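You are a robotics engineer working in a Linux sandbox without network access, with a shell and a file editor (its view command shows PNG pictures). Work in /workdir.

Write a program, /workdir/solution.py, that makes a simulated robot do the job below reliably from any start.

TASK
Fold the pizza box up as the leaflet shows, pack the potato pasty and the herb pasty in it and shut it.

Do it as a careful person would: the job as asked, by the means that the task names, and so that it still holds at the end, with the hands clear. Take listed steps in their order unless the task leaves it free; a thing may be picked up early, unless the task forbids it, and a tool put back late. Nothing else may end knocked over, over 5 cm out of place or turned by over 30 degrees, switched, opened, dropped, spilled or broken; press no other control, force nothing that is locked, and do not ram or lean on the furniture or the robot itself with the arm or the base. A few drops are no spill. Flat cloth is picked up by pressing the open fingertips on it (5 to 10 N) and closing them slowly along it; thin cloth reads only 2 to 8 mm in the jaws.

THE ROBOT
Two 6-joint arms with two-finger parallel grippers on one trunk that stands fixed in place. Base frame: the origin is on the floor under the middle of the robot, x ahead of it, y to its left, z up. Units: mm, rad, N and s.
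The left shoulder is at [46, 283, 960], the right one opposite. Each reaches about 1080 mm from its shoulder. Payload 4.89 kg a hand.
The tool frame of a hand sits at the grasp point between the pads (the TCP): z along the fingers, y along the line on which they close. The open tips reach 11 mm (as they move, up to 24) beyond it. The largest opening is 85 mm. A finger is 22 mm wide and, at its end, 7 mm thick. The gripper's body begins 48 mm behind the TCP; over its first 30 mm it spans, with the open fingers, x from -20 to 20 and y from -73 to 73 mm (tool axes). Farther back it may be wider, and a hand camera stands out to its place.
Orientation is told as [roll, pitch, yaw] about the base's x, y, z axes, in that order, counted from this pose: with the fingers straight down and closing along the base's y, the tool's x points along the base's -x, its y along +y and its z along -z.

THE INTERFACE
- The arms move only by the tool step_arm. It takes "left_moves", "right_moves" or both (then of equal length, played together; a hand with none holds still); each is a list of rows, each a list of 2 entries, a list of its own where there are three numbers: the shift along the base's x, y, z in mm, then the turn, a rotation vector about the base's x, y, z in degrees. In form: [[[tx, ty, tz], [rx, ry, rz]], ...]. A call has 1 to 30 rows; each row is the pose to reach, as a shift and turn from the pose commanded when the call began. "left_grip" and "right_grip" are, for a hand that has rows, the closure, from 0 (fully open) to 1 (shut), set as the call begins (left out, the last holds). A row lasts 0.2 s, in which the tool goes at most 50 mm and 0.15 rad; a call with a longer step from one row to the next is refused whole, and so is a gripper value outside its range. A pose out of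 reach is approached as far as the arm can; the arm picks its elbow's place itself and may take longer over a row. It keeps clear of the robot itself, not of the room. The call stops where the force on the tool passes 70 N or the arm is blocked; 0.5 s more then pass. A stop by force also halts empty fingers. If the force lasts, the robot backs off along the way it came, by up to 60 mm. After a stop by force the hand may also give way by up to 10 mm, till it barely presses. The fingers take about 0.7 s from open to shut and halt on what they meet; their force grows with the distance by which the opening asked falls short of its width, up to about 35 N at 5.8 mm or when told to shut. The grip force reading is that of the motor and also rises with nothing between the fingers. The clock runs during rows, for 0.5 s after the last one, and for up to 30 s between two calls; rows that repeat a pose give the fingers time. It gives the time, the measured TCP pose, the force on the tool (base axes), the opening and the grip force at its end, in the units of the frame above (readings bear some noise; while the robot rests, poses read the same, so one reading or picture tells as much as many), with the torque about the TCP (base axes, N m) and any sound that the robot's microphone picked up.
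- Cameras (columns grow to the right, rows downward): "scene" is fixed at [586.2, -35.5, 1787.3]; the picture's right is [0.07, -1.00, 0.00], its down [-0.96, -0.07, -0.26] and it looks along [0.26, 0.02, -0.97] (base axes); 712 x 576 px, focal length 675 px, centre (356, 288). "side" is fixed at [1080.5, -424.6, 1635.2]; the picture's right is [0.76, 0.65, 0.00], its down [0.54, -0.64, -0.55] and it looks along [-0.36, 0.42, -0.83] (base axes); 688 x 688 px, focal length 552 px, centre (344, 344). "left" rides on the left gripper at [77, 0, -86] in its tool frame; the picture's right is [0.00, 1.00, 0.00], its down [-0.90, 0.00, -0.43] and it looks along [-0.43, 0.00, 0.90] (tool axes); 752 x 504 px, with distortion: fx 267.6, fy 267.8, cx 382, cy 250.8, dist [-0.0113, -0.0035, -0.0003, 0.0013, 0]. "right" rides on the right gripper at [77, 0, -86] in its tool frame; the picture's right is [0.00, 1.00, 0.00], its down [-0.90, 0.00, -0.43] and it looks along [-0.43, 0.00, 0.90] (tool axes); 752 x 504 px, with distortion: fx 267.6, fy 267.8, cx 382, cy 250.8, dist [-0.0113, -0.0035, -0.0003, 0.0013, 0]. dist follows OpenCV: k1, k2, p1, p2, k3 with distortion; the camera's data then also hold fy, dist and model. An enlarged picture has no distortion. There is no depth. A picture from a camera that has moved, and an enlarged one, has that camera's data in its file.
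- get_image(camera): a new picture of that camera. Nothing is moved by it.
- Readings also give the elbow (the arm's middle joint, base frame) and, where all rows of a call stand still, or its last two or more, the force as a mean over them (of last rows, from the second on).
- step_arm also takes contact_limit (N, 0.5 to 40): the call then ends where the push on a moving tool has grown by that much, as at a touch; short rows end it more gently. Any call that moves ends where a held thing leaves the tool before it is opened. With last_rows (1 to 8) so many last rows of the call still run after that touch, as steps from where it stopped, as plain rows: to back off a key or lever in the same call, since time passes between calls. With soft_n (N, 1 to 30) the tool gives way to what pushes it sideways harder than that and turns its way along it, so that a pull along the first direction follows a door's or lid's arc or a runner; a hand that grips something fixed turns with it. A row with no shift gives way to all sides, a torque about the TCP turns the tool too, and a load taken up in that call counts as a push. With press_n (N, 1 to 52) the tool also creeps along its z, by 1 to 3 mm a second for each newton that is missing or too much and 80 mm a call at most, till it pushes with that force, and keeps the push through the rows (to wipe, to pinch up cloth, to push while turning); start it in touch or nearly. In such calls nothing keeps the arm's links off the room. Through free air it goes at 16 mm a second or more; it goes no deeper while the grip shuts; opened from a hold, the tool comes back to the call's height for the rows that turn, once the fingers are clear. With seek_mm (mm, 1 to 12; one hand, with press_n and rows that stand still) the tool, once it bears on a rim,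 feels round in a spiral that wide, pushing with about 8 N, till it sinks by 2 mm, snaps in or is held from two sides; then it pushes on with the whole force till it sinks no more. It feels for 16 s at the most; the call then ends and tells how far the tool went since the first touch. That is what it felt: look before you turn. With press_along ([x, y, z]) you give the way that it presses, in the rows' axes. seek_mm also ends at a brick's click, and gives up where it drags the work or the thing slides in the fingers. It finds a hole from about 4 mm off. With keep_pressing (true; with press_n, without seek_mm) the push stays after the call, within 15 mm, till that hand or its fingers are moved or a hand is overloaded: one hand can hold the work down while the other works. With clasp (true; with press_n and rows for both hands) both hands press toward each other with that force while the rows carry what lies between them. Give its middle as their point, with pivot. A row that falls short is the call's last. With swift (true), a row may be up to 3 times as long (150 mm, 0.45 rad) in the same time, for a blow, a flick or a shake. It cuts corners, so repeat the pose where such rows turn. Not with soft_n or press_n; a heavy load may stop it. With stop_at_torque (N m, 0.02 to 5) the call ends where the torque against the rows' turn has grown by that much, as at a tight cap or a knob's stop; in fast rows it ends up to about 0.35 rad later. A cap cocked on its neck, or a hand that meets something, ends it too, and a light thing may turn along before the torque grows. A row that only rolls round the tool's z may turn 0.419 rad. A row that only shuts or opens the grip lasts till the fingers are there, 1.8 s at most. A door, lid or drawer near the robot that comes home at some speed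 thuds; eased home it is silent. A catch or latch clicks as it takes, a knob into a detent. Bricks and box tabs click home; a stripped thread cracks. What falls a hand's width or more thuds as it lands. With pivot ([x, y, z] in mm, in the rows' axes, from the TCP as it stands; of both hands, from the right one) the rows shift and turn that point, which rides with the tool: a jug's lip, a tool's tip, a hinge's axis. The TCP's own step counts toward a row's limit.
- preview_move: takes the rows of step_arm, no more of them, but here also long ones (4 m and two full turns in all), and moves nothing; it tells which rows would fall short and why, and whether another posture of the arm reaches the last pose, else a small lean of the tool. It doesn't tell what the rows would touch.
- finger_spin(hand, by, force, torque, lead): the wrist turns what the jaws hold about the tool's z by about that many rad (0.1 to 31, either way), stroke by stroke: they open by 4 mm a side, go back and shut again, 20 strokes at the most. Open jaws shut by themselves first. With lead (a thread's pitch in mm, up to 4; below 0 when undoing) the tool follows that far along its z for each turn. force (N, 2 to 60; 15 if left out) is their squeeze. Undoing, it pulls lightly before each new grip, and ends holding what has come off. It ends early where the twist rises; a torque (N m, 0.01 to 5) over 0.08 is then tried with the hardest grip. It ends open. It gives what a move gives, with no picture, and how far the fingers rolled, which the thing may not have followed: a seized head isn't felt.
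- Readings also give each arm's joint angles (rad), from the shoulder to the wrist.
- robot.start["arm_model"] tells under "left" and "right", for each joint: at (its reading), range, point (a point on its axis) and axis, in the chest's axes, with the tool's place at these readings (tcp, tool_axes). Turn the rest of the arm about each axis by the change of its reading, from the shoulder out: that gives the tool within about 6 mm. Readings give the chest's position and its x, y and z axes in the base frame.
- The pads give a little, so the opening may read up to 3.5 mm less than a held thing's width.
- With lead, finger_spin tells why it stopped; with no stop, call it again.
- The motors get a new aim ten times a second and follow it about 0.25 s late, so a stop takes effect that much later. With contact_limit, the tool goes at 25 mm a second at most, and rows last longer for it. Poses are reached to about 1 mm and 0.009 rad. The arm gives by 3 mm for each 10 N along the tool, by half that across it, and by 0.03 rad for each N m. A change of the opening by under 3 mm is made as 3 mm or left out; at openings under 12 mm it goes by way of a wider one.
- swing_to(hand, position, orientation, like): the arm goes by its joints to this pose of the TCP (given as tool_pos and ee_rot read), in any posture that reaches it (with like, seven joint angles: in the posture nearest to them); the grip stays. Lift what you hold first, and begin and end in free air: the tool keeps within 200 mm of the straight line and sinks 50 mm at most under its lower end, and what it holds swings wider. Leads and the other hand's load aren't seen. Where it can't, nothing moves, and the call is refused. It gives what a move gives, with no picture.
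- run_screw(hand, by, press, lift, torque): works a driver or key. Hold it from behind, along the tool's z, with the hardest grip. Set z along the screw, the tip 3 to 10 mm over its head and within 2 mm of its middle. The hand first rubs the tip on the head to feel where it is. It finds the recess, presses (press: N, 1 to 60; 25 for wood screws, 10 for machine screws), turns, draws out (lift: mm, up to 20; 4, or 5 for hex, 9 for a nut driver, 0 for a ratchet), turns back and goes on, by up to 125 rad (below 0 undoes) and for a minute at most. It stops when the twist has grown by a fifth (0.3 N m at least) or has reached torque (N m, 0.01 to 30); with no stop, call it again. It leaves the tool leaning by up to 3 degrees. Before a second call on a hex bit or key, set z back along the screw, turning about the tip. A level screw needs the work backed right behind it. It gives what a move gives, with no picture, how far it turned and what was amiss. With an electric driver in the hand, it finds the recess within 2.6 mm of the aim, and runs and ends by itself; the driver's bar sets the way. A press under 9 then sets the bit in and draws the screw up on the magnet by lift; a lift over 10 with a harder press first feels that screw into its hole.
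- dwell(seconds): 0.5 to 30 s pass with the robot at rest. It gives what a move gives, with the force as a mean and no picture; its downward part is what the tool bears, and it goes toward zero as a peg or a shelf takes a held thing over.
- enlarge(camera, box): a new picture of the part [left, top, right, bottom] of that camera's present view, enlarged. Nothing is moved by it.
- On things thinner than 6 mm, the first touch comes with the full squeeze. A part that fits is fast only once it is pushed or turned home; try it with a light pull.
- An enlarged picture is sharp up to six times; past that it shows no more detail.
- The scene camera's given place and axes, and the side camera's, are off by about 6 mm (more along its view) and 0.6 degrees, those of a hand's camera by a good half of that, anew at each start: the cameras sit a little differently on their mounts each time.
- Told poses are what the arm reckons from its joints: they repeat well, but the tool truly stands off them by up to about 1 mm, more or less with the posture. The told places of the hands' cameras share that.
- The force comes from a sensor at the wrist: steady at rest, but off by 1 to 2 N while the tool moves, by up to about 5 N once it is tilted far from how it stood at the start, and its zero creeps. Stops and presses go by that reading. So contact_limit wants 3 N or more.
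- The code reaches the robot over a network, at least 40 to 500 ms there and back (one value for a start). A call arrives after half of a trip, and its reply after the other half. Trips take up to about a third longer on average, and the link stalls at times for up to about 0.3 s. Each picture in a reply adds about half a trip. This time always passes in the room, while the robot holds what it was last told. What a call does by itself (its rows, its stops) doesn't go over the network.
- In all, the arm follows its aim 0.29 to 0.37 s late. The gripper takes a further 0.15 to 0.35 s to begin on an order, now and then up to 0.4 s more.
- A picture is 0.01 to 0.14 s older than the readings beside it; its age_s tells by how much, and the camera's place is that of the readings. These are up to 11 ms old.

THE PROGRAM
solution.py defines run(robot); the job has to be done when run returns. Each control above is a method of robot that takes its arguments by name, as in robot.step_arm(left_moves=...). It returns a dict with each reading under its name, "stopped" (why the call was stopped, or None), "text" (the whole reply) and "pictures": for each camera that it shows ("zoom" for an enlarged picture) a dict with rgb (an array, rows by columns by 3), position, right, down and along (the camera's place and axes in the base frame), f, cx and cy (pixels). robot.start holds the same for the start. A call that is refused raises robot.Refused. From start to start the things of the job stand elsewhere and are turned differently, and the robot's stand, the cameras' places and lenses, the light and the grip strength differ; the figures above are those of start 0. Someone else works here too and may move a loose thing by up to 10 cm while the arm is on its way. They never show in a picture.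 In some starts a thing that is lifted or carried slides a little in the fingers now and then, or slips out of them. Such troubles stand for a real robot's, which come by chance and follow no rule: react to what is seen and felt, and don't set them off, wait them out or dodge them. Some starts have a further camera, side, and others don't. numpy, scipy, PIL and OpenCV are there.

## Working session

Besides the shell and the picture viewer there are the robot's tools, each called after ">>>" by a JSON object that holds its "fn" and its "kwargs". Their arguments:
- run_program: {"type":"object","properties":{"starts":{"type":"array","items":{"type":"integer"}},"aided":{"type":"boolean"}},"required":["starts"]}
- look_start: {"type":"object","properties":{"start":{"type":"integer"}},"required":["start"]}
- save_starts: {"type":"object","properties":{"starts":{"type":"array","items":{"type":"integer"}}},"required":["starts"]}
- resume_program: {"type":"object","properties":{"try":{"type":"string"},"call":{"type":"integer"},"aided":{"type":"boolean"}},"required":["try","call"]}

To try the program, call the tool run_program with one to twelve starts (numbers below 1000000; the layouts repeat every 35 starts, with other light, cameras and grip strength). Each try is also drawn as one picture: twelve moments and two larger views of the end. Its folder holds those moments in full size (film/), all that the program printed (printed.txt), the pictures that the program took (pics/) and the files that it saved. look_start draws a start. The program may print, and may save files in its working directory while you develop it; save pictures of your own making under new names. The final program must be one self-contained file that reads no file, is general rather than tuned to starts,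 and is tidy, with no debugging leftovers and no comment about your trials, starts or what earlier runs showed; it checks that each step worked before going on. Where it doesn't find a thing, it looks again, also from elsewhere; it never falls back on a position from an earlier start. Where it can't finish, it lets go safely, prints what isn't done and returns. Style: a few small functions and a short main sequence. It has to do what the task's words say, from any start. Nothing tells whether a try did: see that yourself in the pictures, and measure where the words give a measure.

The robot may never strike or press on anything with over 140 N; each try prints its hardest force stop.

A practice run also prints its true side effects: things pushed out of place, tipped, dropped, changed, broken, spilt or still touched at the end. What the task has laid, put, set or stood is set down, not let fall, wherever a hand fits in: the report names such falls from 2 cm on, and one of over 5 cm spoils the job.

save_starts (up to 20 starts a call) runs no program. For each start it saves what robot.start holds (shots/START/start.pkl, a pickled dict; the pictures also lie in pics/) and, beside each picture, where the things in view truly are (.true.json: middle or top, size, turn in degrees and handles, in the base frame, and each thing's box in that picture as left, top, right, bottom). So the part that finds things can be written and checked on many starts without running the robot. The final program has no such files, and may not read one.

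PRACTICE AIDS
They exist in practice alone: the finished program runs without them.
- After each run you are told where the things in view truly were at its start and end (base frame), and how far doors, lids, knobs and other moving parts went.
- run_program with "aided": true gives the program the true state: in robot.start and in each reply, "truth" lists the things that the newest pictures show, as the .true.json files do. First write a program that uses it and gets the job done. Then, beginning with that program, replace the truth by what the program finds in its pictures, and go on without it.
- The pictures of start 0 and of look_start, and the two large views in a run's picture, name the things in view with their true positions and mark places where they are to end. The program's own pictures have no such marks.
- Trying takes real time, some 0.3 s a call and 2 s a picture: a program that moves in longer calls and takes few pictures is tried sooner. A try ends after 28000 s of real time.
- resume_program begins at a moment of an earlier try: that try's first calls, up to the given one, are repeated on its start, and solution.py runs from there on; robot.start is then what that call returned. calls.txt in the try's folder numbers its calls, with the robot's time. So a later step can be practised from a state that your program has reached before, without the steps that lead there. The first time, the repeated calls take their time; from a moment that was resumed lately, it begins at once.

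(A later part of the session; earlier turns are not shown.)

>>> {"fn": "run_program", "kwargs": {"starts": [78,45,85,43,74,77,80,52,70,73,79,86]}}

```text
start 78: the program ran to its end; ended at 630 s after 280 calls; force stops 0; side effects: none; picture: runs/055_start78/film.png
truly, at the start (base frame, mm): pizza box middle [769.0, -17.0, 741.0], turned -29.0 degrees; potato pasty middle [994.0, -292.0, 763.0], turned 71.0 degrees; pizza box inside top [770.0, -15.0, 743.0], turned -29.0 degrees; herb pasty middle [902.0, -251.0, 763.0], turned 62.0 degrees; pizza box left back ear middle [731.0, 132.0, 741.0], turned to 0.0 degrees (shut 90.0, open 0.0); pizza box inner wall middle [688.0, -162.0, 741.0], turned to 0.0 degrees (shut 90.0, open 0.0); pizza box left side middle [676.0, 35.0, 741.0], turned to 0.0 degrees (shut 90.0, open 0.0); pizza box wall top middle [701.0, -138.0, 741.0], turned to -0.0 degrees (shut 90.0, open 0.0); pizza box left lid wing middle [793.0, 223.0, 741.0], turned to 0.0 degrees (shut 90.0, open 0.0); pizza box right front ear middle [807.0, -166.0, 741.0], turned to -0.0 degrees (shut 90.0, open 0.0); pizza box front wall middle [715.0, -114.0, 741.0], turned to -0.0 degrees (shut 90.0, open 0.0); pizza box left front ear middle [622.0, -63.0, 741.0], turned to -0.0 degrees (shut 90.0, open 0.0); pizza box back wall middle [823.0, 81.0, 741.0], turned to -0.0 degrees (shut 90.0, open 0.0); cooling board middle [948.0, -272.0, 746.0], turned 66.0 degrees; pizza box lid middle [875.0, 173.0, 741.0], turned to 0.0 degrees (shut 90.0, open 0.0)
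truly, at the end (base frame, mm): pizza box middle [728.0, 85.0, 741.0], turned -7.0 degrees; potato pasty middle [728.0, 69.0, 754.0], turned -11.0 degrees; pizza box inside top [728.0, 87.0, 743.0], turned -7.0 degrees; herb pasty middle [740.0, 140.0, 754.0], turned -8.0 degrees; pizza box left back ear middle [685.0, 173.0, 766.0], turned to 91.7 degrees (shut 90.0, open 0.0); pizza box back wall middle [739.0, 171.0, 766.0], turned to 90.5 degrees (shut 90.0, open 0.0)
truly, parts that move: pizza box left back ear turns from 90 (shut) to 0 (open) degrees: 0 at the start, -5.2 to 158 on the way, 91.7 at the end; pizza box inner wall turns from 90 (shut) to 0 (open) degrees: 0 at the start, 0 to 110.6 on the way, 85.9 at the end; pizza box left side turns from 90 (shut) to 0 (open) degrees: 0 at the start, 0 to 137.1 on the way, 90.8 at the end; pizza box wall top turns from 90 (shut) to 0 (open) degrees: -0 at the start, -0 to 95 on the way, 93.2 at the end; pizza box left lid wing turns from 90 (shut) to 0 (open) degrees: 0 at the start, 0 to 100 on the way, 88 at the end; pizza box right front ear turns from 90 (shut) to 0 (open) degrees: -0 at the start, -3.4 to 158.2 on the way, 89.6 at the end; pizza box front wall turns from 90 (shut) to 0 (open) degrees: -0 at the start, -0 to 91.6 on the way, 89.4 at the end; pizza box left front ear turns from 90 (shut) to 0 (open) degrees: -0 at the start, -5.3 to 158.7 on the way, 89.6 at the end
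The box is folded, packed and shut.

start 45: the program ran to its end; ended at 586 s after 299 calls; force stops 0; side effects: none; picture: runs/055_start45/film.png
truly, at the start (base frame, mm): pizza box middle [793.0, 204.0, 741.0], turned 4.0 degrees; potato pasty middle [997.0, -175.0, 763.0], turned -118.0 degrees; pizza box inside top [793.0, 206.0, 743.0], turned 4.0 degrees; herb pasty middle [1081.0, -229.0, 763.0], turned -127.0 degrees; pizza box left back ear middle [680.0, 308.0, 741.0], turned to 0.0 degrees (shut 90.0, open 0.0); pizza box left side middle [687.0, 197.0, 741.0], turned to 0.0 degrees (shut 90.0, open 0.0); pizza box left lid wing middle [682.0, 418.0, 741.0], turned to 0.0 degrees (shut 90.0, open 0.0); pizza box back wall middle [786.0, 315.0, 741.0], turned to -0.0 degrees (shut 90.0, open 0.0); pizza box lid middle [778.0, 421.0, 741.0], turned to 0.0 degrees (shut 90.0, open 0.0); pizza box left front ear middle [695.0, 85.0, 741.0], turned to -0.0 degrees (shut 90.0, open 0.0); pizza box lid flap middle [772.0, 522.0, 741.0], turned to 0.0 degrees (shut 90.0, open 0.0); pizza box front wall middle [801.0, 93.0, 741.0], turned to -0.0 degrees (shut 90.0, open 0.0); pizza box right back ear middle [891.0, 322.0, 741.0], turned to 0.0 degrees (shut 90.0, open 0.0); pizza box right lid wing middle [874.0, 431.0, 741.0], turned to 0.0 degrees (shut 90.0, open 0.0); pizza box right side middle [899.0, 212.0, 741.0], turned to 0.0 degrees (shut 90.0, open 0.0); pizza box wall top middle [803.0, 65.0, 741.0], turned to -0.0 degrees (shut 90.0, open 0.0)
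truly, at the end (base frame, mm): pizza box middle [733.0, 87.0, 741.0], turned -6.0 degrees; potato pasty middle [737.0, 144.0, 754.0], turned 171.0 degrees; pizza box inside top [733.0, 89.0, 743.0], turned -6.0 degrees; herb pasty middle [729.0, 74.0, 754.0], turned 172.0 degrees; pizza box left back ear middle [688.0, 175.0, 766.0], turned to 90.9 degrees (shut 90.0, open 0.0); pizza box back wall middle [742.0, 173.0, 766.0], turned to 90.5 degrees (shut 90.0, open 0.0)
truly, parts that move: pizza box left back ear turns from 90 (shut) to 0 (open) degrees: 0 at the start, -5.8 to 158 on the way, 90.9 at the end; pizza box left side turns from 90 (shut) to 0 (open) degrees: 0 at the start, 0 to 137.3 on the way, 89.6 at the end; pizza box left lid wing turns from 90 (shut) to 0 (open) degrees: 0 at the start, 0 to 102.7 on the way, 87.8 at the end; pizza box back wall turns from 90 (shut) to 0 (open) degrees: -0 at the start, -0.2 to 90.5 on the way, 90.5 at the end; pizza box lid turns from 90 (shut) to 0 (open) degrees: 0 at the start, -1 to 89.5 on the way, 89.5 at the end; pizza box left front ear turns from 90 (shut) to 0 (open) degrees: -0 at the start, -5.8 to 158.8 on the way, 89.6 at the end; pizza box lid flap turns from 90 (shut) to 0 (open) degrees: 0 at the start, 0 to 167.3 on the way, 97.8 at the end; pizza box front wall turns from 90 (shut) to 0 (open) degrees: -0 at the start, -0 to 92.1 on the way, 89.4 at the end
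The box is folded, packed and shut.

start 85: the program ran to its end; ended at 614 s after 303 calls; force stops 0; side effects: none; picture: runs/055_start85/film.png
truly, at the start (base frame, mm): pizza box middle [828.0, 238.0, 741.0], turned 50.0 degrees; potato pasty middle [817.0, -87.0, 763.0], turned -62.0 degrees; pizza box inside top [827.0, 239.0, 743.0], turned 50.0 degrees; herb pasty middle [909.0, -48.0, 763.0], turned -71.0 degrees; pizza box lid middle [661.0, 376.0, 741.0], turned to -0.0 degrees (shut 90.0, open 0.0); pizza box right lid wing middle [720.0, 452.0, 741.0], turned to 0.0 degrees (shut 90.0, open 0.0); pizza box lid flap middle [583.0, 441.0, 741.0], turned to -0.0 degrees (shut 90.0, open 0.0); pizza box left lid wing middle [597.0, 304.0, 741.0], turned to 0.0 degrees (shut 90.0, open 0.0); pizza box back wall middle [743.0, 309.0, 741.0], turned to -0.0 degrees (shut 90.0, open 0.0); pizza box right back ear middle [811.0, 390.0, 741.0], turned to 0.0 degrees (shut 90.0, open 0.0); pizza box left back ear middle [676.0, 227.0, 741.0], turned to 0.0 degrees (shut 90.0, open 0.0); pizza box right side middle [896.0, 320.0, 741.0], turned to -0.0 degrees (shut 90.0, open 0.0); pizza box left side middle [761.0, 156.0, 741.0], turned to 0.0 degrees (shut 90.0, open 0.0); cooling board middle [863.0, -68.0, 746.0], turned -67.0 degrees; pizza box front wall middle [914.0, 167.0, 741.0], turned to -0.0 degrees (shut 90.0, open 0.0)
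truly, at the end (base frame, mm): pizza box middle [731.0, 88.0, 741.0], turned -5.0 degrees; potato pasty middle [740.0, 145.0, 754.0], turned 0.0 degrees; pizza box inside top [731.0, 90.0, 743.0], turned -5.0 degrees; herb pasty middle [735.0, 74.0, 754.0], turned -8.0 degrees; pizza box left back ear middle [684.0, 174.0, 766.0], turned to 92.8 degrees (shut 90.0, open 0.0); pizza box back wall middle [738.0, 174.0, 766.0], turned to 90.5 degrees (shut 90.0, open 0.0)
truly, parts that move: pizza box lid turns from 90 (shut) to 0 (open) degrees: -0 at the start, -1 to 89.9 on the way, 89.9 at the end; pizza box right lid wing turns from 90 (shut) to 0 (open) degrees: 0 at the start, 0 to 103.5 on the way, 88 at the end; pizza box lid flap turns from 90 (shut) to 0 (open) degrees: -0 at the start, -0 to 167 on the way, 97.7 at the end; pizza box left lid wing turns from 90 (shut) to 0 (open) degrees: 0 at the start, 0 to 98.6 on the way, 87.8 at the end; pizza box back wall turns from 90 (shut) to 0 (open) degrees: -0 at the start, -0.1 to 90.6 on the way, 90.5 at the end; pizza box right back ear turns from 90 (shut) to 0 (open) degrees: 0 at the start, -3 to 157.8 on the way, 90 at the end; pizza box left back ear turns from 90 (shut) to 0 (open) degrees: 0 at the start, -3.7 to 160 on the way, 92.8 at the end; pizza box right side turns from 90 (shut) to 0 (open) degrees: -0 at the start, -0 to 135.9 on the way, 90.8 at the end
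The box is folded, packed and shut.

start 43: the program ran to its end; ended at 577 s after 278 calls; force stops 0; side effects: none; picture: runs/055_start43/film.png
truly, at the start (base frame, mm): pizza box middle [769.0, -17.0, 741.0], turned -29.0 degrees; potato pasty middle [994.0, -292.0, 763.0], turned 71.0 degrees; pizza box inside top [770.0, -15.0, 743.0], turned -29.0 degrees; herb pasty middle [902.0, -251.0, 763.0], turned 62.0 degrees; pizza box left side middle [676.0, 35.0, 741.0], turned to 0.0 degrees (shut 90.0, open 0.0); pizza box left front ear middle [622.0, -63.0, 741.0], turned to -0.0 degrees (shut 90.0, open 0.0); pizza box left back ear middle [731.0, 132.0, 741.0], turned to 0.0 degrees (shut 90.0, open 0.0); pizza box inner wall middle [688.0, -162.0, 741.0], turned to 0.0 degrees (shut 90.0, open 0.0); pizza box wall top middle [701.0, -138.0, 741.0], turned to -0.0 degrees (shut 90.0, open 0.0); pizza box front wall middle [715.0, -114.0, 741.0], turned to -0.0 degrees (shut 90.0, open 0.0); pizza box left lid wing middle [793.0, 223.0, 741.0], turned to 0.0 degrees (shut 90.0, open 0.0); pizza box back wall middle [823.0, 81.0, 741.0], turned to -0.0 degrees (shut 90.0, open 0.0); pizza box right front ear middle [807.0, -166.0, 741.0], turned to -0.0 degrees (shut 90.0, open 0.0); pizza box lid middle [875.0, 173.0, 741.0], turned to 0.0 degrees (shut 90.0, open 0.0)
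truly, at the end (base frame, mm): pizza box middle [725.0, 86.0, 741.0], turned -6.0 degrees; potato pasty middle [716.0, 75.0, 754.0], turned -7.0 degrees; pizza box inside top [725.0, 88.0, 743.0], turned -6.0 degrees; herb pasty middle [731.0, 141.0, 754.0], turned -6.0 degrees; pizza box left back ear middle [679.0, 173.0, 766.0], turned to 92.4 degrees (shut 90.0, open 0.0); pizza box back wall middle [733.0, 172.0, 766.0], turned to 90.5 degrees (shut 90.0, open 0.0)
truly, parts that move: pizza box left side turns from 90 (shut) to 0 (open) degrees: 0 at the start, 0 to 135.7 on the way, 89.5 at the end; pizza box left front ear turns from 90 (shut) to 0 (open) degrees: -0 at the start, -2.5 to 159.9 on the way, 89.6 at the end; pizza box left back ear turns from 90 (shut) to 0 (open) degrees: 0 at the start, -2.5 to 159.2 on the way, 92.4 at the end; pizza box inner wall turns from 90 (shut) to 0 (open) degrees: 0 at the start, 0 to 117.2 on the way, 86.1 at the end; pizza box wall top turns from 90 (shut) to 0 (open) degrees: -0 at the start, -0 to 95.1 on the way, 93 at the end; pizza box front wall turns from 90 (shut) to 0 (open) degrees: -0 at the start, -0 to 90.6 on the way, 89.4 at the end; pizza box left lid wing turns from 90 (shut) to 0 (open) degrees: 0 at the start, 0 to 101.7 on the way, 87.8 at the end; pizza box back wall turns from 90 (shut) to 0 (open) degrees: -0 at the start, -0.4 to 90.5 on the way, 90.5 at the end
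The box is folded, packed and shut.

start 74: the program ran to its end; ended at 681 s after 345 calls; force stops 0; side effects: none; picture: runs/055_start74/film.png
truly, at the start (base frame, mm): pizza box middle [796.0, 174.0, 741.0], turned 13.0 degrees; potato pasty middle [979.0, -122.0, 763.0], turned 129.0 degrees; pizza box inside top [796.0, 176.0, 743.0], turned 13.0 degrees; herb pasty middle [896.0, -178.0, 763.0], turned 120.0 degrees; pizza box left lid wing middle [653.0, 367.0, 741.0], turned to 0.0 degrees (shut 90.0, open 0.0); pizza box left back ear middle [668.0, 258.0, 741.0], turned to 0.0 degrees (shut 90.0, open 0.0); pizza box left side middle [693.0, 150.0, 741.0], turned to 0.0 degrees (shut 90.0, open 0.0); pizza box lid middle [747.0, 386.0, 741.0], turned to 0.0 degrees (shut 90.0, open 0.0); pizza box back wall middle [771.0, 282.0, 741.0], turned to -0.0 degrees (shut 90.0, open 0.0); pizza box lid flap middle [724.0, 484.0, 741.0], turned to 0.0 degrees (shut 90.0, open 0.0); pizza box right lid wing middle [840.0, 411.0, 741.0], turned to 0.0 degrees (shut 90.0, open 0.0); pizza box left front ear middle [719.0, 40.0, 741.0], turned to -0.0 degrees (shut 90.0, open 0.0); pizza box right back ear middle [874.0, 306.0, 741.0], turned to 0.0 degrees (shut 90.0, open 0.0); pizza box front wall middle [821.0, 66.0, 741.0], turned to -0.0 degrees (shut 90.0, open 0.0); pizza box right side middle [900.0, 198.0, 741.0], turned to 0.0 degrees (shut 90.0, open 0.0); cooling board middle [937.0, -150.0, 746.0], turned 124.0 degrees
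truly, at the end (base frame, mm): pizza box middle [683.0, 89.0, 741.0], turned -4.0 degrees; potato pasty middle [691.0, 73.0, 754.0], turned 176.0 degrees; pizza box inside top [683.0, 91.0, 743.0], turned -4.0 degrees; herb pasty middle [690.0, 139.0, 754.0], turned 178.0 degrees; pizza box left back ear middle [635.0, 176.0, 766.0], turned to 91.5 degrees (shut 90.0, open 0.0); pizza box back wall middle [689.0, 176.0, 766.0], turned to 90.5 degrees (shut 90.0, open 0.0); pizza box left lid wing middle [606.0, 96.0, 771.0], turned to 87.9 degrees (shut 90.0, open 0.0); pizza box left side middle [602.0, 95.0, 766.0], turned to 89.9 degrees (shut 90.0, open 0.0)
truly, parts that move: pizza box left lid wing turns from 90 (shut) to 0 (open) degrees: 0 at the start, 0 to 101.1 on the way, 87.9 at the end; pizza box left back ear turns from 90 (shut) to 0 (open) degrees: 0 at the start, -3.6 to 158.2 on the way, 91.5 at the end; pizza box left side turns from 90 (shut) to 0 (open) degrees: 0 at the start, 0 to 136.3 on the way, 89.9 at the end; pizza box lid turns from 90 (shut) to 0 (open) degrees: 0 at the start, -1 to 89.9 on the way, 89.9 at the end; pizza box back wall turns from 90 (shut) to 0 (open) degrees: -0 at the start, -0.2 to 90.6 on the way, 90.5 at the end; pizza box lid flap turns from 90 (shut) to 0 (open) degrees: 0 at the start, 0 to 168.8 on the way, 98.9 at the end; pizza box right lid wing turns from 90 (shut) to 0 (open) degrees: 0 at the start, 0 to 98.9 on the way, 87.8 at the end; pizza box left front ear turns from 90 (shut) to 0 (open) degrees: -0 at the start, -3.6 to 156.2 on the way, 89.6 at the end
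The box is folded, packed and shut.

start 77: the program ran to its end; ended at 598 s after 308 calls; force stops 0; side effects: none; picture: runs/055_start77/film.png
truly, at the start (base frame, mm): pizza box middle [785.0, 49.0, 741.0], turned -20.0 degrees; potato pasty middle [1017.0, -207.0, 763.0], turned 114.0 degrees; pizza box inside top [785.0, 51.0, 743.0], turned -20.0 degrees; herb pasty middle [923.0, -240.0, 763.0], turned 105.0 degrees; pizza box left back ear middle [724.0, 190.0, 741.0], turned to 0.0 degrees (shut 90.0, open 0.0); pizza box left side middle [685.0, 86.0, 741.0], turned to 0.0 degrees (shut 90.0, open 0.0); pizza box left lid wing middle [772.0, 289.0, 741.0], turned to 0.0 degrees (shut 90.0, open 0.0); pizza box back wall middle [824.0, 154.0, 741.0], turned to -0.0 degrees (shut 90.0, open 0.0); pizza box left front ear middle [646.0, -19.0, 741.0], turned to -0.0 degrees (shut 90.0, open 0.0); pizza box lid middle [861.0, 253.0, 741.0], turned to 0.0 degrees (shut 90.0, open 0.0); pizza box front wall middle [746.0, -55.0, 741.0], turned to -0.0 degrees (shut 90.0, open 0.0); pizza box lid flap middle [896.0, 348.0, 741.0], turned to 0.0 degrees (shut 90.0, open 0.0); pizza box wall top middle [736.0, -81.0, 741.0], turned to -0.0 degrees (shut 90.0, open 0.0); pizza box right back ear middle [923.0, 116.0, 741.0], turned to 0.0 degrees (shut 90.0, open 0.0); pizza box inner wall middle [726.0, -107.0, 741.0], turned to 0.0 degrees (shut 90.0, open 0.0); pizza box right side middle [884.0, 12.0, 741.0], turned to 0.0 degrees (shut 90.0, open 0.0)
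truly, at the end (base frame, mm): pizza box middle [680.0, 88.0, 741.0], turned -9.0 degrees; potato pasty middle [679.0, 72.0, 754.0], turned 170.0 degrees; pizza box inside top [680.0, 89.0, 743.0], turned -9.0 degrees; herb pasty middle [686.0, 142.0, 754.0], turned 173.0 degrees; pizza box left back ear middle [639.0, 177.0, 766.0], turned to 91.6 degrees (shut 90.0, open 0.0); pizza box back wall middle [693.0, 173.0, 766.0], turned to 90.5 degrees (shut 90.0, open 0.0); pizza box left lid wing middle [603.0, 101.0, 771.0], turned to 87.8 degrees (shut 90.0, open 0.0); pizza box left side middle [599.0, 100.0, 766.0], turned to 89.6 degrees (shut 90.0, open 0.0)
truly, parts that move: pizza box left back ear turns from 90 (shut) to 0 (open) degrees: 0 at the start, -2.4 to 162.3 on the way, 91.6 at the end; pizza box left side turns from 90 (shut) to 0 (open) degrees: 0 at the start, 0 to 135.6 on the way, 89.6 at the end; pizza box left lid wing turns from 90 (shut) to 0 (open) degrees: 0 at the start, 0 to 103.4 on the way, 87.8 at the end; pizza box back wall turns from 90 (shut) to 0 (open) degrees: -0 at the start, -0.1 to 90.5 on the way, 90.5 at the end; pizza box left front ear turns from 90 (shut) to 0 (open) degrees: -0 at the start, -2.4 to 156 on the way, 89.6 at the end; pizza box lid turns from 90 (shut) to 0 (open) degrees: 0 at the start, -1 to 89.8 on the way, 89.8 at the end; pizza box front wall turns from 90 (shut) to 0 (open) degrees: -0 at the start, -0 to 90.6 on the way, 89.4 at the end; pizza box lid flap turns from 90 (shut) to 0 (open) degrees: 0 at the start, 0 to 168.1 on the way, 98.2 at the end
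The box is folded, packed and shut.

start 80: the program ran to its end; ended at 647 s after 304 calls; force stops 0; side effects: none; picture: runs/055_start80/film.png
truly, at the start (base frame, mm): pizza box middle [793.0, 204.0, 741.0], turned 4.0 degrees; potato pasty middle [997.0, -175.0, 763.0], turned -118.0 degrees; pizza box inside top [793.0, 206.0, 743.0], turned 4.0 degrees; herb pasty middle [1081.0, -229.0, 763.0], turned -127.0 degrees; pizza box left back ear middle [680.0, 308.0, 741.0], turned to 0.0 degrees (shut 90.0, open 0.0); pizza box left lid wing middle [682.0, 418.0, 741.0], turned to 0.0 degrees (shut 90.0, open 0.0); pizza box back wall middle [786.0, 315.0, 741.0], turned to -0.0 degrees (shut 90.0, open 0.0); pizza box lid middle [778.0, 421.0, 741.0], turned to 0.0 degrees (shut 90.0, open 0.0); pizza box left side middle [687.0, 197.0, 741.0], turned to 0.0 degrees (shut 90.0, open 0.0); pizza box lid flap middle [772.0, 522.0, 741.0], turned to 0.0 degrees (shut 90.0, open 0.0); pizza box right lid wing middle [874.0, 431.0, 741.0], turned to 0.0 degrees (shut 90.0, open 0.0); pizza box right back ear middle [891.0, 322.0, 741.0], turned to 0.0 degrees (shut 90.0, open 0.0); pizza box left front ear middle [695.0, 85.0, 741.0], turned to -0.0 degrees (shut 90.0, open 0.0); pizza box right side middle [899.0, 212.0, 741.0], turned to 0.0 degrees (shut 90.0, open 0.0); pizza box front wall middle [801.0, 93.0, 741.0], turned to -0.0 degrees (shut 90.0, open 0.0)
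truly, at the end (base frame, mm): pizza box middle [734.0, 91.0, 741.0], turned -3.0 degrees; potato pasty middle [734.0, 148.0, 754.0], turned 179.0 degrees; pizza box inside top [734.0, 93.0, 743.0], turned -3.0 degrees; herb pasty middle [733.0, 80.0, 754.0], turned 177.0 degrees; pizza box left back ear middle [683.0, 175.0, 766.0], turned to 93.3 degrees (shut 90.0, open 0.0); pizza box back wall middle [738.0, 178.0, 766.0], turned to 90.5 degrees (shut 90.0, open 0.0)
truly, parts that move: pizza box left back ear turns from 90 (shut) to 0 (open) degrees: 0 at the start, -2.9 to 160.9 on the way, 93.3 at the end; pizza box left lid wing turns from 90 (shut) to 0 (open) degrees: 0 at the start, 0 to 97.4 on the way, 87.8 at the end; pizza box back wall turns from 90 (shut) to 0 (open) degrees: -0 at the start, -0.1 to 90.6 on the way, 90.5 at the end; pizza box lid turns from 90 (shut) to 0 (open) degrees: 0 at the start, -1 to 89.9 on the way, 89.9 at the end; pizza box left side turns from 90 (shut) to 0 (open) degrees: 0 at the start, 0 to 135.9 on the way, 89.5 at the end; pizza box lid flap turns from 90 (shut) to 0 (open) degrees: 0 at the start, 0 to 168.8 on the way, 99.1 at the end; pizza box right lid wing turns from 90 (shut) to 0 (open) degrees: 0 at the start, 0 to 101.3 on the way, 88 at the end; pizza box right back ear turns from 90 (shut) to 0 (open) degrees: 0 at the start, -4.4 to 157 on the way, 91 at the end
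The box is folded, packed and shut.

start 52: the program ran to its end; ended at 673 s after 312 calls; force stops 0; side effects: none; picture: runs/055_start52/film.png
truly, at the start (base frame, mm): pizza box middle [803.0, 240.0, 741.0], turned 9.0 degrees; potato pasty middle [735.0, -180.0, 763.0], turned -33.0 degrees; pizza box inside top [802.0, 242.0, 743.0], turned 9.0 degrees; herb pasty middle [796.0, -101.0, 763.0], turned -42.0 degrees; pizza box left back ear middle [681.0, 334.0, 741.0], turned to 0.0 degrees (shut 90.0, open 0.0); cooling board middle [765.0, -140.0, 746.0], turned -38.0 degrees; pizza box left side middle [698.0, 224.0, 741.0], turned to 0.0 degrees (shut 90.0, open 0.0); pizza box left lid wing middle [675.0, 444.0, 741.0], turned to 0.0 degrees (shut 90.0, open 0.0); pizza box back wall middle [786.0, 350.0, 741.0], turned to -0.0 degrees (shut 90.0, open 0.0); pizza box left front ear middle [715.0, 113.0, 741.0], turned to -0.0 degrees (shut 90.0, open 0.0); pizza box lid middle [770.0, 455.0, 741.0], turned to 0.0 degrees (shut 90.0, open 0.0); pizza box lid flap middle [755.0, 555.0, 741.0], turned to 0.0 degrees (shut 90.0, open 0.0); pizza box front wall middle [819.0, 130.0, 741.0], turned to -0.0 degrees (shut 90.0, open 0.0); pizza box inner wall middle [828.0, 75.0, 741.0], turned to 0.0 degrees (shut 90.0, open 0.0); pizza box wall top middle [823.0, 102.0, 741.0], turned to -0.0 degrees (shut 90.0, open 0.0); pizza box right back ear middle [891.0, 365.0, 741.0], turned to 0.0 degrees (shut 90.0, open 0.0)
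truly, at the end (base frame, mm): pizza box middle [685.0, 93.0, 741.0], turned -2.0 degrees; potato pasty middle [691.0, 147.0, 754.0], turned 5.0 degrees; pizza box inside top [685.0, 94.0, 743.0], turned -2.0 degrees; herb pasty middle [690.0, 79.0, 754.0], turned -2.0 degrees; pizza box left back ear middle [633.0, 176.0, 766.0], turned to 93.8 degrees (shut 90.0, open 0.0); pizza box back wall middle [687.0, 179.0, 766.0], turned to 90.5 degrees (shut 90.0, open 0.0); cooling board middle [765.0, -140.0, 746.0], turned -38.0 degrees; pizza box left lid wing middle [607.0, 96.0, 772.0], turned to 87.8 degrees (shut 90.0, open 0.0); pizza box right back ear middle [741.0, 174.0, 765.0], turned to 90.2 degrees (shut 90.0, open 0.0); pizza box left side middle [603.0, 95.0, 766.0], turned to 89.5 degrees (shut 90.0, open 0.0)
truly, parts that move: pizza box left back ear turns from 90 (shut) to 0 (open) degrees: 0 at the start, -4.4 to 161.6 on the way, 93.8 at the end; pizza box left side turns from 90 (shut) to 0 (open) degrees: 0 at the start, 0 to 136.6 on the way, 89.5 at the end; pizza box left lid wing turns from 90 (shut) to 0 (open) degrees: 0 at the start, 0 to 97.6 on the way, 87.8 at the end; pizza box back wall turns from 90 (shut) to 0 (open) degrees: -0 at the start, -0.2 to 90.5 on the way, 90.5 at the end; pizza box left front ear turns from 90 (shut) to 0 (open) degrees: -0 at the start, -4.4 to 157.9 on the way, 89.6 at the end; pizza box lid turns from 90 (shut) to 0 (open) degrees: 0 at the start, -1 to 89.3 on the way, 89.3 at the end; pizza box lid flap turns from 90 (shut) to 0 (open) degrees: 0 at the start, 0 to 168.5 on the way, 98.7 at the end; pizza box front wall turns from 90 (shut) to 0 (open) degrees: -0 at the start, -0 to 90.6 on the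 way, 89.4 at the end
The box is folded, packed and shut.

start 70: the program ran to its end; ended at 534 s after 272 calls; force stops 0; side effects: none; picture: runs/055_start70/film.png
truly, at the start (base frame, mm): pizza box middle [786.0, 38.0, 741.0], turned 4.0 degrees; potato pasty middle [869.0, -239.0, 763.0], turned -105.0 degrees; pizza box inside top [786.0, 40.0, 743.0], turned 4.0 degrees; herb pasty middle [963.0, -274.0, 763.0], turned -114.0 degrees; pizza box left back ear middle [672.0, 140.0, 741.0], turned to 0.0 degrees (shut 90.0, open 0.0); pizza box left lid wing middle [673.0, 251.0, 741.0], turned to 0.0 degrees (shut 90.0, open 0.0); pizza box back wall middle [778.0, 149.0, 741.0], turned to -0.0 degrees (shut 90.0, open 0.0); pizza box lid middle [769.0, 255.0, 741.0], turned to 0.0 degrees (shut 90.0, open 0.0); pizza box left side middle [680.0, 30.0, 741.0], turned to 0.0 degrees (shut 90.0, open 0.0); pizza box left front ear middle [689.0, -82.0, 741.0], turned to -0.0 degrees (shut 90.0, open 0.0); pizza box lid flap middle [762.0, 356.0, 741.0], turned to 0.0 degrees (shut 90.0, open 0.0); pizza box right lid wing middle [865.0, 265.0, 741.0], turned to 0.0 degrees (shut 90.0, open 0.0); pizza box right back ear middle [883.0, 157.0, 741.0], turned to 0.0 degrees (shut 90.0, open 0.0); pizza box inner wall middle [799.0, -128.0, 741.0], turned to 0.0 degrees (shut 90.0, open 0.0); pizza box wall top middle [797.0, -101.0, 741.0], turned to -0.0 degrees (shut 90.0, open 0.0); pizza box right side middle [892.0, 46.0, 741.0], turned to 0.0 degrees (shut 90.0, open 0.0)
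truly, at the end (base frame, mm): pizza box middle [686.0, 87.0, 741.0], turned -6.0 degrees; potato pasty middle [696.0, 141.0, 754.0], turned 173.0 degrees; pizza box inside top [686.0, 89.0, 743.0], turned -6.0 degrees; herb pasty middle [686.0, 72.0, 754.0], turned 171.0 degrees; pizza box left back ear middle [640.0, 174.0, 766.0], turned to 91.7 degrees (shut 90.0, open 0.0); pizza box back wall middle [695.0, 173.0, 766.0], turned to 90.5 degrees (shut 90.0, open 0.0); pizza box left lid wing middle [609.0, 96.0, 769.0], turned to 87.8 degrees (shut 90.0, open 0.0); pizza box left side middle [605.0, 95.0, 766.0], turned to 89.5 degrees (shut 90.0, open 0.0)
truly, parts that move: pizza box left back ear turns from 90 (shut) to 0 (open) degrees: 0 at the start, -4.8 to 160.1 on the way, 91.7 at the end; pizza box left lid wing turns from 90 (shut) to 0 (open) degrees: 0 at the start, 0 to 104.6 on the way, 87.8 at the end; pizza box back wall turns from 90 (shut) to 0 (open) degrees: -0 at the start, -0.1 to 90.5 on the way, 90.5 at the end; pizza box lid turns from 90 (shut) to 0 (open) degrees: 0 at the start, -1 to 90.9 on the way, 90.9 at the end; pizza box left side turns from 90 (shut) to 0 (open) degrees: 0 at the start, 0 to 136.9 on the way, 89.5 at the end; pizza box left front ear turns from 90 (shut) to 0 (open) degrees: -0 at the start, -4.8 to 156.8 on the way, 89.6 at the end; pizza box lid flap turns from 90 (shut) to 0 (open) degrees: 0 at the start, 0 to 168.4 on the way, 98.4 at the end; pizza box right lid wing turns from 90 (shut) to 0 (open) degrees: 0 at the start, 0 to 97.8 on the way, 87.9 at the end
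The box is folded, packed and shut.

start 73: the program ran to its end; ended at 598 s after 278 calls; force stops 0; side effects: none; picture: runs/055_start73/film.png
truly, at the start (base frame, mm): pizza box middle [753.0, 183.0, 741.0], turned -14.0 degrees; potato pasty middle [913.0, -200.0, 763.0], turned 110.0 degrees; pizza box inside top [753.0, 185.0, 743.0], turned -14.0 degrees; herb pasty middle [816.0, -227.0, 763.0], turned 101.0 degrees; pizza box left back ear middle [676.0, 315.0, 741.0], turned to 0.0 degrees (shut 90.0, open 0.0); pizza box left side middle [649.0, 208.0, 741.0], turned to -0.0 degrees (shut 90.0, open 0.0); pizza box left lid wing middle [711.0, 420.0, 741.0], turned to 0.0 degrees (shut 90.0, open 0.0); pizza box back wall middle [779.0, 291.0, 741.0], turned to -0.0 degrees (shut 90.0, open 0.0); pizza box lid middle [804.0, 394.0, 741.0], turned to 0.0 degrees (shut 90.0, open 0.0); pizza box left front ear middle [623.0, 99.0, 741.0], turned to -0.0 degrees (shut 90.0, open 0.0); pizza box front wall middle [727.0, 75.0, 741.0], turned to -0.0 degrees (shut 90.0, open 0.0); pizza box right back ear middle [882.0, 266.0, 741.0], turned to 0.0 degrees (shut 90.0, open 0.0); pizza box lid flap middle [827.0, 493.0, 741.0], turned to 0.0 degrees (shut 90.0, open 0.0); pizza box right lid wing middle [898.0, 375.0, 741.0], turned to 0.0 degrees (shut 90.0, open 0.0); pizza box right side middle [856.0, 158.0, 741.0], turned to 0.0 degrees (shut 90.0, open 0.0); pizza box wall top middle [720.0, 48.0, 741.0], turned to -0.0 degrees (shut 90.0, open 0.0)
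truly, at the end (base frame, mm): pizza box middle [728.0, 86.0, 741.0], turned -6.0 degrees; potato pasty middle [730.0, 72.0, 754.0], turned 173.0 degrees; pizza box inside top [728.0, 88.0, 743.0], turned -6.0 degrees; herb pasty middle [732.0, 143.0, 754.0], turned 176.0 degrees; pizza box left back ear middle [682.0, 173.0, 766.0], turned to 92.3 degrees (shut 90.0, open 0.0); pizza box back wall middle [736.0, 172.0, 766.0], turned to 90.5 degrees (shut 90.0, open 0.0)
truly, parts that move: pizza box left back ear turns from 90 (shut) to 0 (open) degrees: 0 at the start, -3.3 to 160.8 on the way, 92.3 at the end; pizza box left side turns from 90 (shut) to 0 (open) degrees: -0 at the start, -0 to 136.1 on the way, 89.6 at the end; pizza box left lid wing turns from 90 (shut) to 0 (open) degrees: 0 at the start, 0 to 102.1 on the way, 87.8 at the end; pizza box back wall turns from 90 (shut) to 0 (open) degrees: -0 at the start, -0.4 to 90.6 on the way, 90.5 at the end; pizza box lid turns from 90 (shut) to 0 (open) degrees: 0 at the start, -1 to 89.6 on the way, 89.6 at the end; pizza box left front ear turns from 90 (shut) to 0 (open) degrees: -0 at the start, -3.3 to 159.6 on the way, 89.6 at the end; pizza box front wall turns from 90 (shut) to 0 (open) degrees: -0 at the start, -0 to 91.8 on the way, 89.4 at the end; pizza box right back ear turns from 90 (shut) to 0 (open) degrees: 0 at the start, -4.6 to 155.7 on the way, 91.1 at the end
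The box is folded, packed and shut.

start 79: the program ran to its end; ended at 574 s after 269 calls; force stops 0; side effects: none; picture: runs/055_start79/film.png
truly, at the start (base frame, mm): pizza box middle [731.0, -38.0, 741.0], turned -5.0 degrees; potato pasty middle [815.0, -323.0, 763.0], turned 161.0 degrees; pizza box inside top [731.0, -37.0, 743.0], turned -5.0 degrees; herb pasty middle [775.0, -415.0, 763.0], turned 152.0 degrees; pizza box left back ear middle [635.0, 81.0, 741.0], turned to 0.0 degrees (shut 90.0, open 0.0); pizza box left side middle [625.0, -29.0, 741.0], turned to 0.0 degrees (shut 90.0, open 0.0); pizza box left front ear middle [616.0, -141.0, 741.0], turned to -0.0 degrees (shut 90.0, open 0.0); pizza box inner wall middle [716.0, -204.0, 741.0], turned to 0.0 degrees (shut 90.0, open 0.0); pizza box left lid wing middle [655.0, 190.0, 741.0], turned to 0.0 degrees (shut 90.0, open 0.0); cooling board middle [795.0, -369.0, 746.0], turned 156.0 degrees; pizza box back wall middle [741.0, 72.0, 741.0], turned to -0.0 degrees (shut 90.0, open 0.0); pizza box wall top middle [719.0, -177.0, 741.0], turned to -0.0 degrees (shut 90.0, open 0.0); pizza box front wall middle [721.0, -149.0, 741.0], turned to -0.0 degrees (shut 90.0, open 0.0); pizza box lid middle [750.0, 178.0, 741.0], turned to 0.0 degrees (shut 90.0, open 0.0); pizza box right back ear middle [847.0, 62.0, 741.0], turned to 0.0 degrees (shut 90.0, open 0.0); pizza box lid flap middle [759.0, 279.0, 741.0], turned to 0.0 degrees (shut 90.0, open 0.0)
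truly, at the end (base frame, mm): pizza box middle [682.0, 91.0, 741.0], turned -4.0 degrees; potato pasty middle [683.0, 78.0, 754.0], turned 176.0 degrees; pizza box inside top [682.0, 93.0, 743.0], turned -4.0 degrees; herb pasty middle [685.0, 146.0, 754.0], turned 177.0 degrees; pizza box left back ear middle [633.0, 177.0, 766.0], turned to 92.4 degrees (shut 90.0, open 0.0); cooling board middle [795.0, -369.0, 746.0], turned 156.0 degrees; pizza box back wall middle [688.0, 177.0, 766.0], turned to 90.5 degrees (shut 90.0, open 0.0); pizza box left lid wing middle [604.0, 98.0, 771.0], turned to 87.8 degrees (shut 90.0, open 0.0); pizza box left side middle [600.0, 97.0, 766.0], turned to 89.5 degrees (shut 90.0, open 0.0); pizza box right back ear middle [741.0, 170.0, 766.0], turned to 91.0 degrees (shut 90.0, open 0.0)
truly, parts that move: pizza box left back ear turns from 90 (shut) to 0 (open) degrees: 0 at the start, -3.4 to 159.4 on the way, 92.4 at the end; pizza box left side turns from 90 (shut) to 0 (open) degrees: 0 at the start, 0 to 136.1 on the way, 89.5 at the end; pizza box left front ear turns from 90 (shut) to 0 (open) degrees: -0 at the start, -3.4 to 158.7 on the way, 89.6 at the end; pizza box inner wall turns from 90 (shut) to 0 (open) degrees: 0 at the start, 0 to 110.8 on the way, 85.9 at the end; pizza box left lid wing turns from 90 (shut) to 0 (open) degrees: 0 at the start, 0 to 99 on the way, 87.8 at the end; pizza box back wall turns from 90 (shut) to 0 (open) degrees: -0 at the start, -0.1 to 90.5 on the way, 90.5 at the end; pizza box wall top turns from 90 (shut) to 0 (open) degrees: -0 at the start, -0 to 95 on the way, 93.2 at the end; pizza box front wall turns from 90 (shut) to 0 (open) degrees: -0 at the start, -0 to 92.2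 on the way, 89.4 at the end
The box is folded, packed and shut.

start 86: the program ran to its end; ended at 620 s after 289 calls; force stops 0; side effects: none; picture: runs/055_start86/film.png
truly, at the start (base frame, mm): pizza box middle [843.0, 187.0, 741.0], turned 35.0 degrees; potato pasty middle [772.0, -97.0, 763.0], turned -129.0 degrees; pizza box inside top [842.0, 189.0, 743.0], turned 35.0 degrees; herb pasty middle [844.0, -167.0, 763.0], turned -138.0 degrees; pizza box left lid wing middle [639.0, 314.0, 741.0], turned to 0.0 degrees (shut 90.0, open 0.0); pizza box lid middle [720.0, 366.0, 741.0], turned to 0.0 degrees (shut 90.0, open 0.0); pizza box lid flap middle [662.0, 450.0, 741.0], turned to 0.0 degrees (shut 90.0, open 0.0); pizza box left back ear middle [693.0, 218.0, 741.0], turned to 0.0 degrees (shut 90.0, open 0.0); pizza box back wall middle [780.0, 279.0, 741.0], turned to -0.0 degrees (shut 90.0, open 0.0); pizza box right lid wing middle [797.0, 423.0, 741.0], turned to 0.0 degrees (shut 90.0, open 0.0); cooling board middle [808.0, -132.0, 746.0], turned -134.0 degrees; pizza box right back ear middle [867.0, 338.0, 741.0], turned to 0.0 degrees (shut 90.0, open 0.0); pizza box left side middle [755.0, 127.0, 741.0], turned to 0.0 degrees (shut 90.0, open 0.0); pizza box right side middle [930.0, 247.0, 741.0], turned to 0.0 degrees (shut 90.0, open 0.0)
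truly, at the end (base frame, mm): pizza box middle [680.0, 85.0, 741.0], turned -6.0 degrees; potato pasty middle [690.0, 142.0, 754.0], turned 175.0 degrees; pizza box inside top [680.0, 86.0, 743.0], turned -6.0 degrees; herb pasty middle [686.0, 70.0, 754.0], turned 171.0 degrees; pizza box left back ear middle [634.0, 172.0, 766.0], turned to 91.7 degrees (shut 90.0, open 0.0); pizza box back wall middle [688.0, 171.0, 766.0], turned to 90.5 degrees (shut 90.0, open 0.0); pizza box left lid wing middle [603.0, 94.0, 771.0], turned to 87.9 degrees (shut 90.0, open 0.0); pizza box left side middle [599.0, 93.0, 766.0], turned to 90.0 degrees (shut 90.0, open 0.0)
truly, parts that move: pizza box left lid wing turns from 90 (shut) to 0 (open) degrees: 0 at the start, 0 to 101 on the way, 87.9 at the end; pizza box lid turns from 90 (shut) to 0 (open) degrees: 0 at the start, -1 to 89.9 on the way, 89.9 at the end; pizza box lid flap turns from 90 (shut) to 0 (open) degrees: 0 at the start, 0 to 168.1 on the way, 98.5 at the end; pizza box left back ear turns from 90 (shut) to 0 (open) degrees: 0 at the start, -4.5 to 158.9 on the way, 91.7 at the end; pizza box back wall turns from 90 (shut) to 0 (open) degrees: -0 at the start, -0.1 to 90.6 on the way, 90.5 at the end; pizza box right lid wing turns from 90 (shut) to 0 (open) degrees: 0 at the start, 0 to 101.9 on the way, 88 at the end; pizza box right back ear turns from 90 (shut) to 0 (open) degrees: 0 at the start, -4.2 to 156.8 on the way, 90.1 at the end; pizza box left side turns from 90 (shut) to 0 (open) degrees: 0 at the start, 0 to 136.7 on the way, 90 at the end
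The box is folded, packed and shut.
```

```bash
cd /workdir; ls runs/055_start74 runs/055_start74/film; head -5 runs/055_start74/calls.txt | cut -c1-300; for d in runs/055_*; do echo $d $(grep -c "left the tool" $d/calls.txt) $(grep -ci "thud" $d/calls.txt) $(grep -ci "click" $d/calls.txt); done
```

```text
runs/055_start74:
calls.txt
film
film.png
pics
printed.txt
solution.py

runs/055_start74/film:
00_0s.png
01_36s.png
02_64s.png
03_100s.png
04_148s.png
05_186s.png
06_263s.png
07_324s.png
08_424s.png
09_547s.png
10_607s.png
11_681s.png
1 1.6 s step_arm
2 1.8 s get_image
3 5.2 s step_arm
4 5.5 s get_image
5 9.1 s step_arm
runs/055_start43 0 0 0
runs/055_start45 0 0 0
runs/055_start52 0 0 0
runs/055_start70 0 0 0
runs/055_start73 0 0 0
runs/055_start74 0 0 0
runs/055_start77 0 0 0
runs/055_start78 0 0 0
runs/055_start79 0 0 0
runs/055_start80 0 0 0
runs/055_start85 0 0 0
runs/055_start86 0 0 0
```

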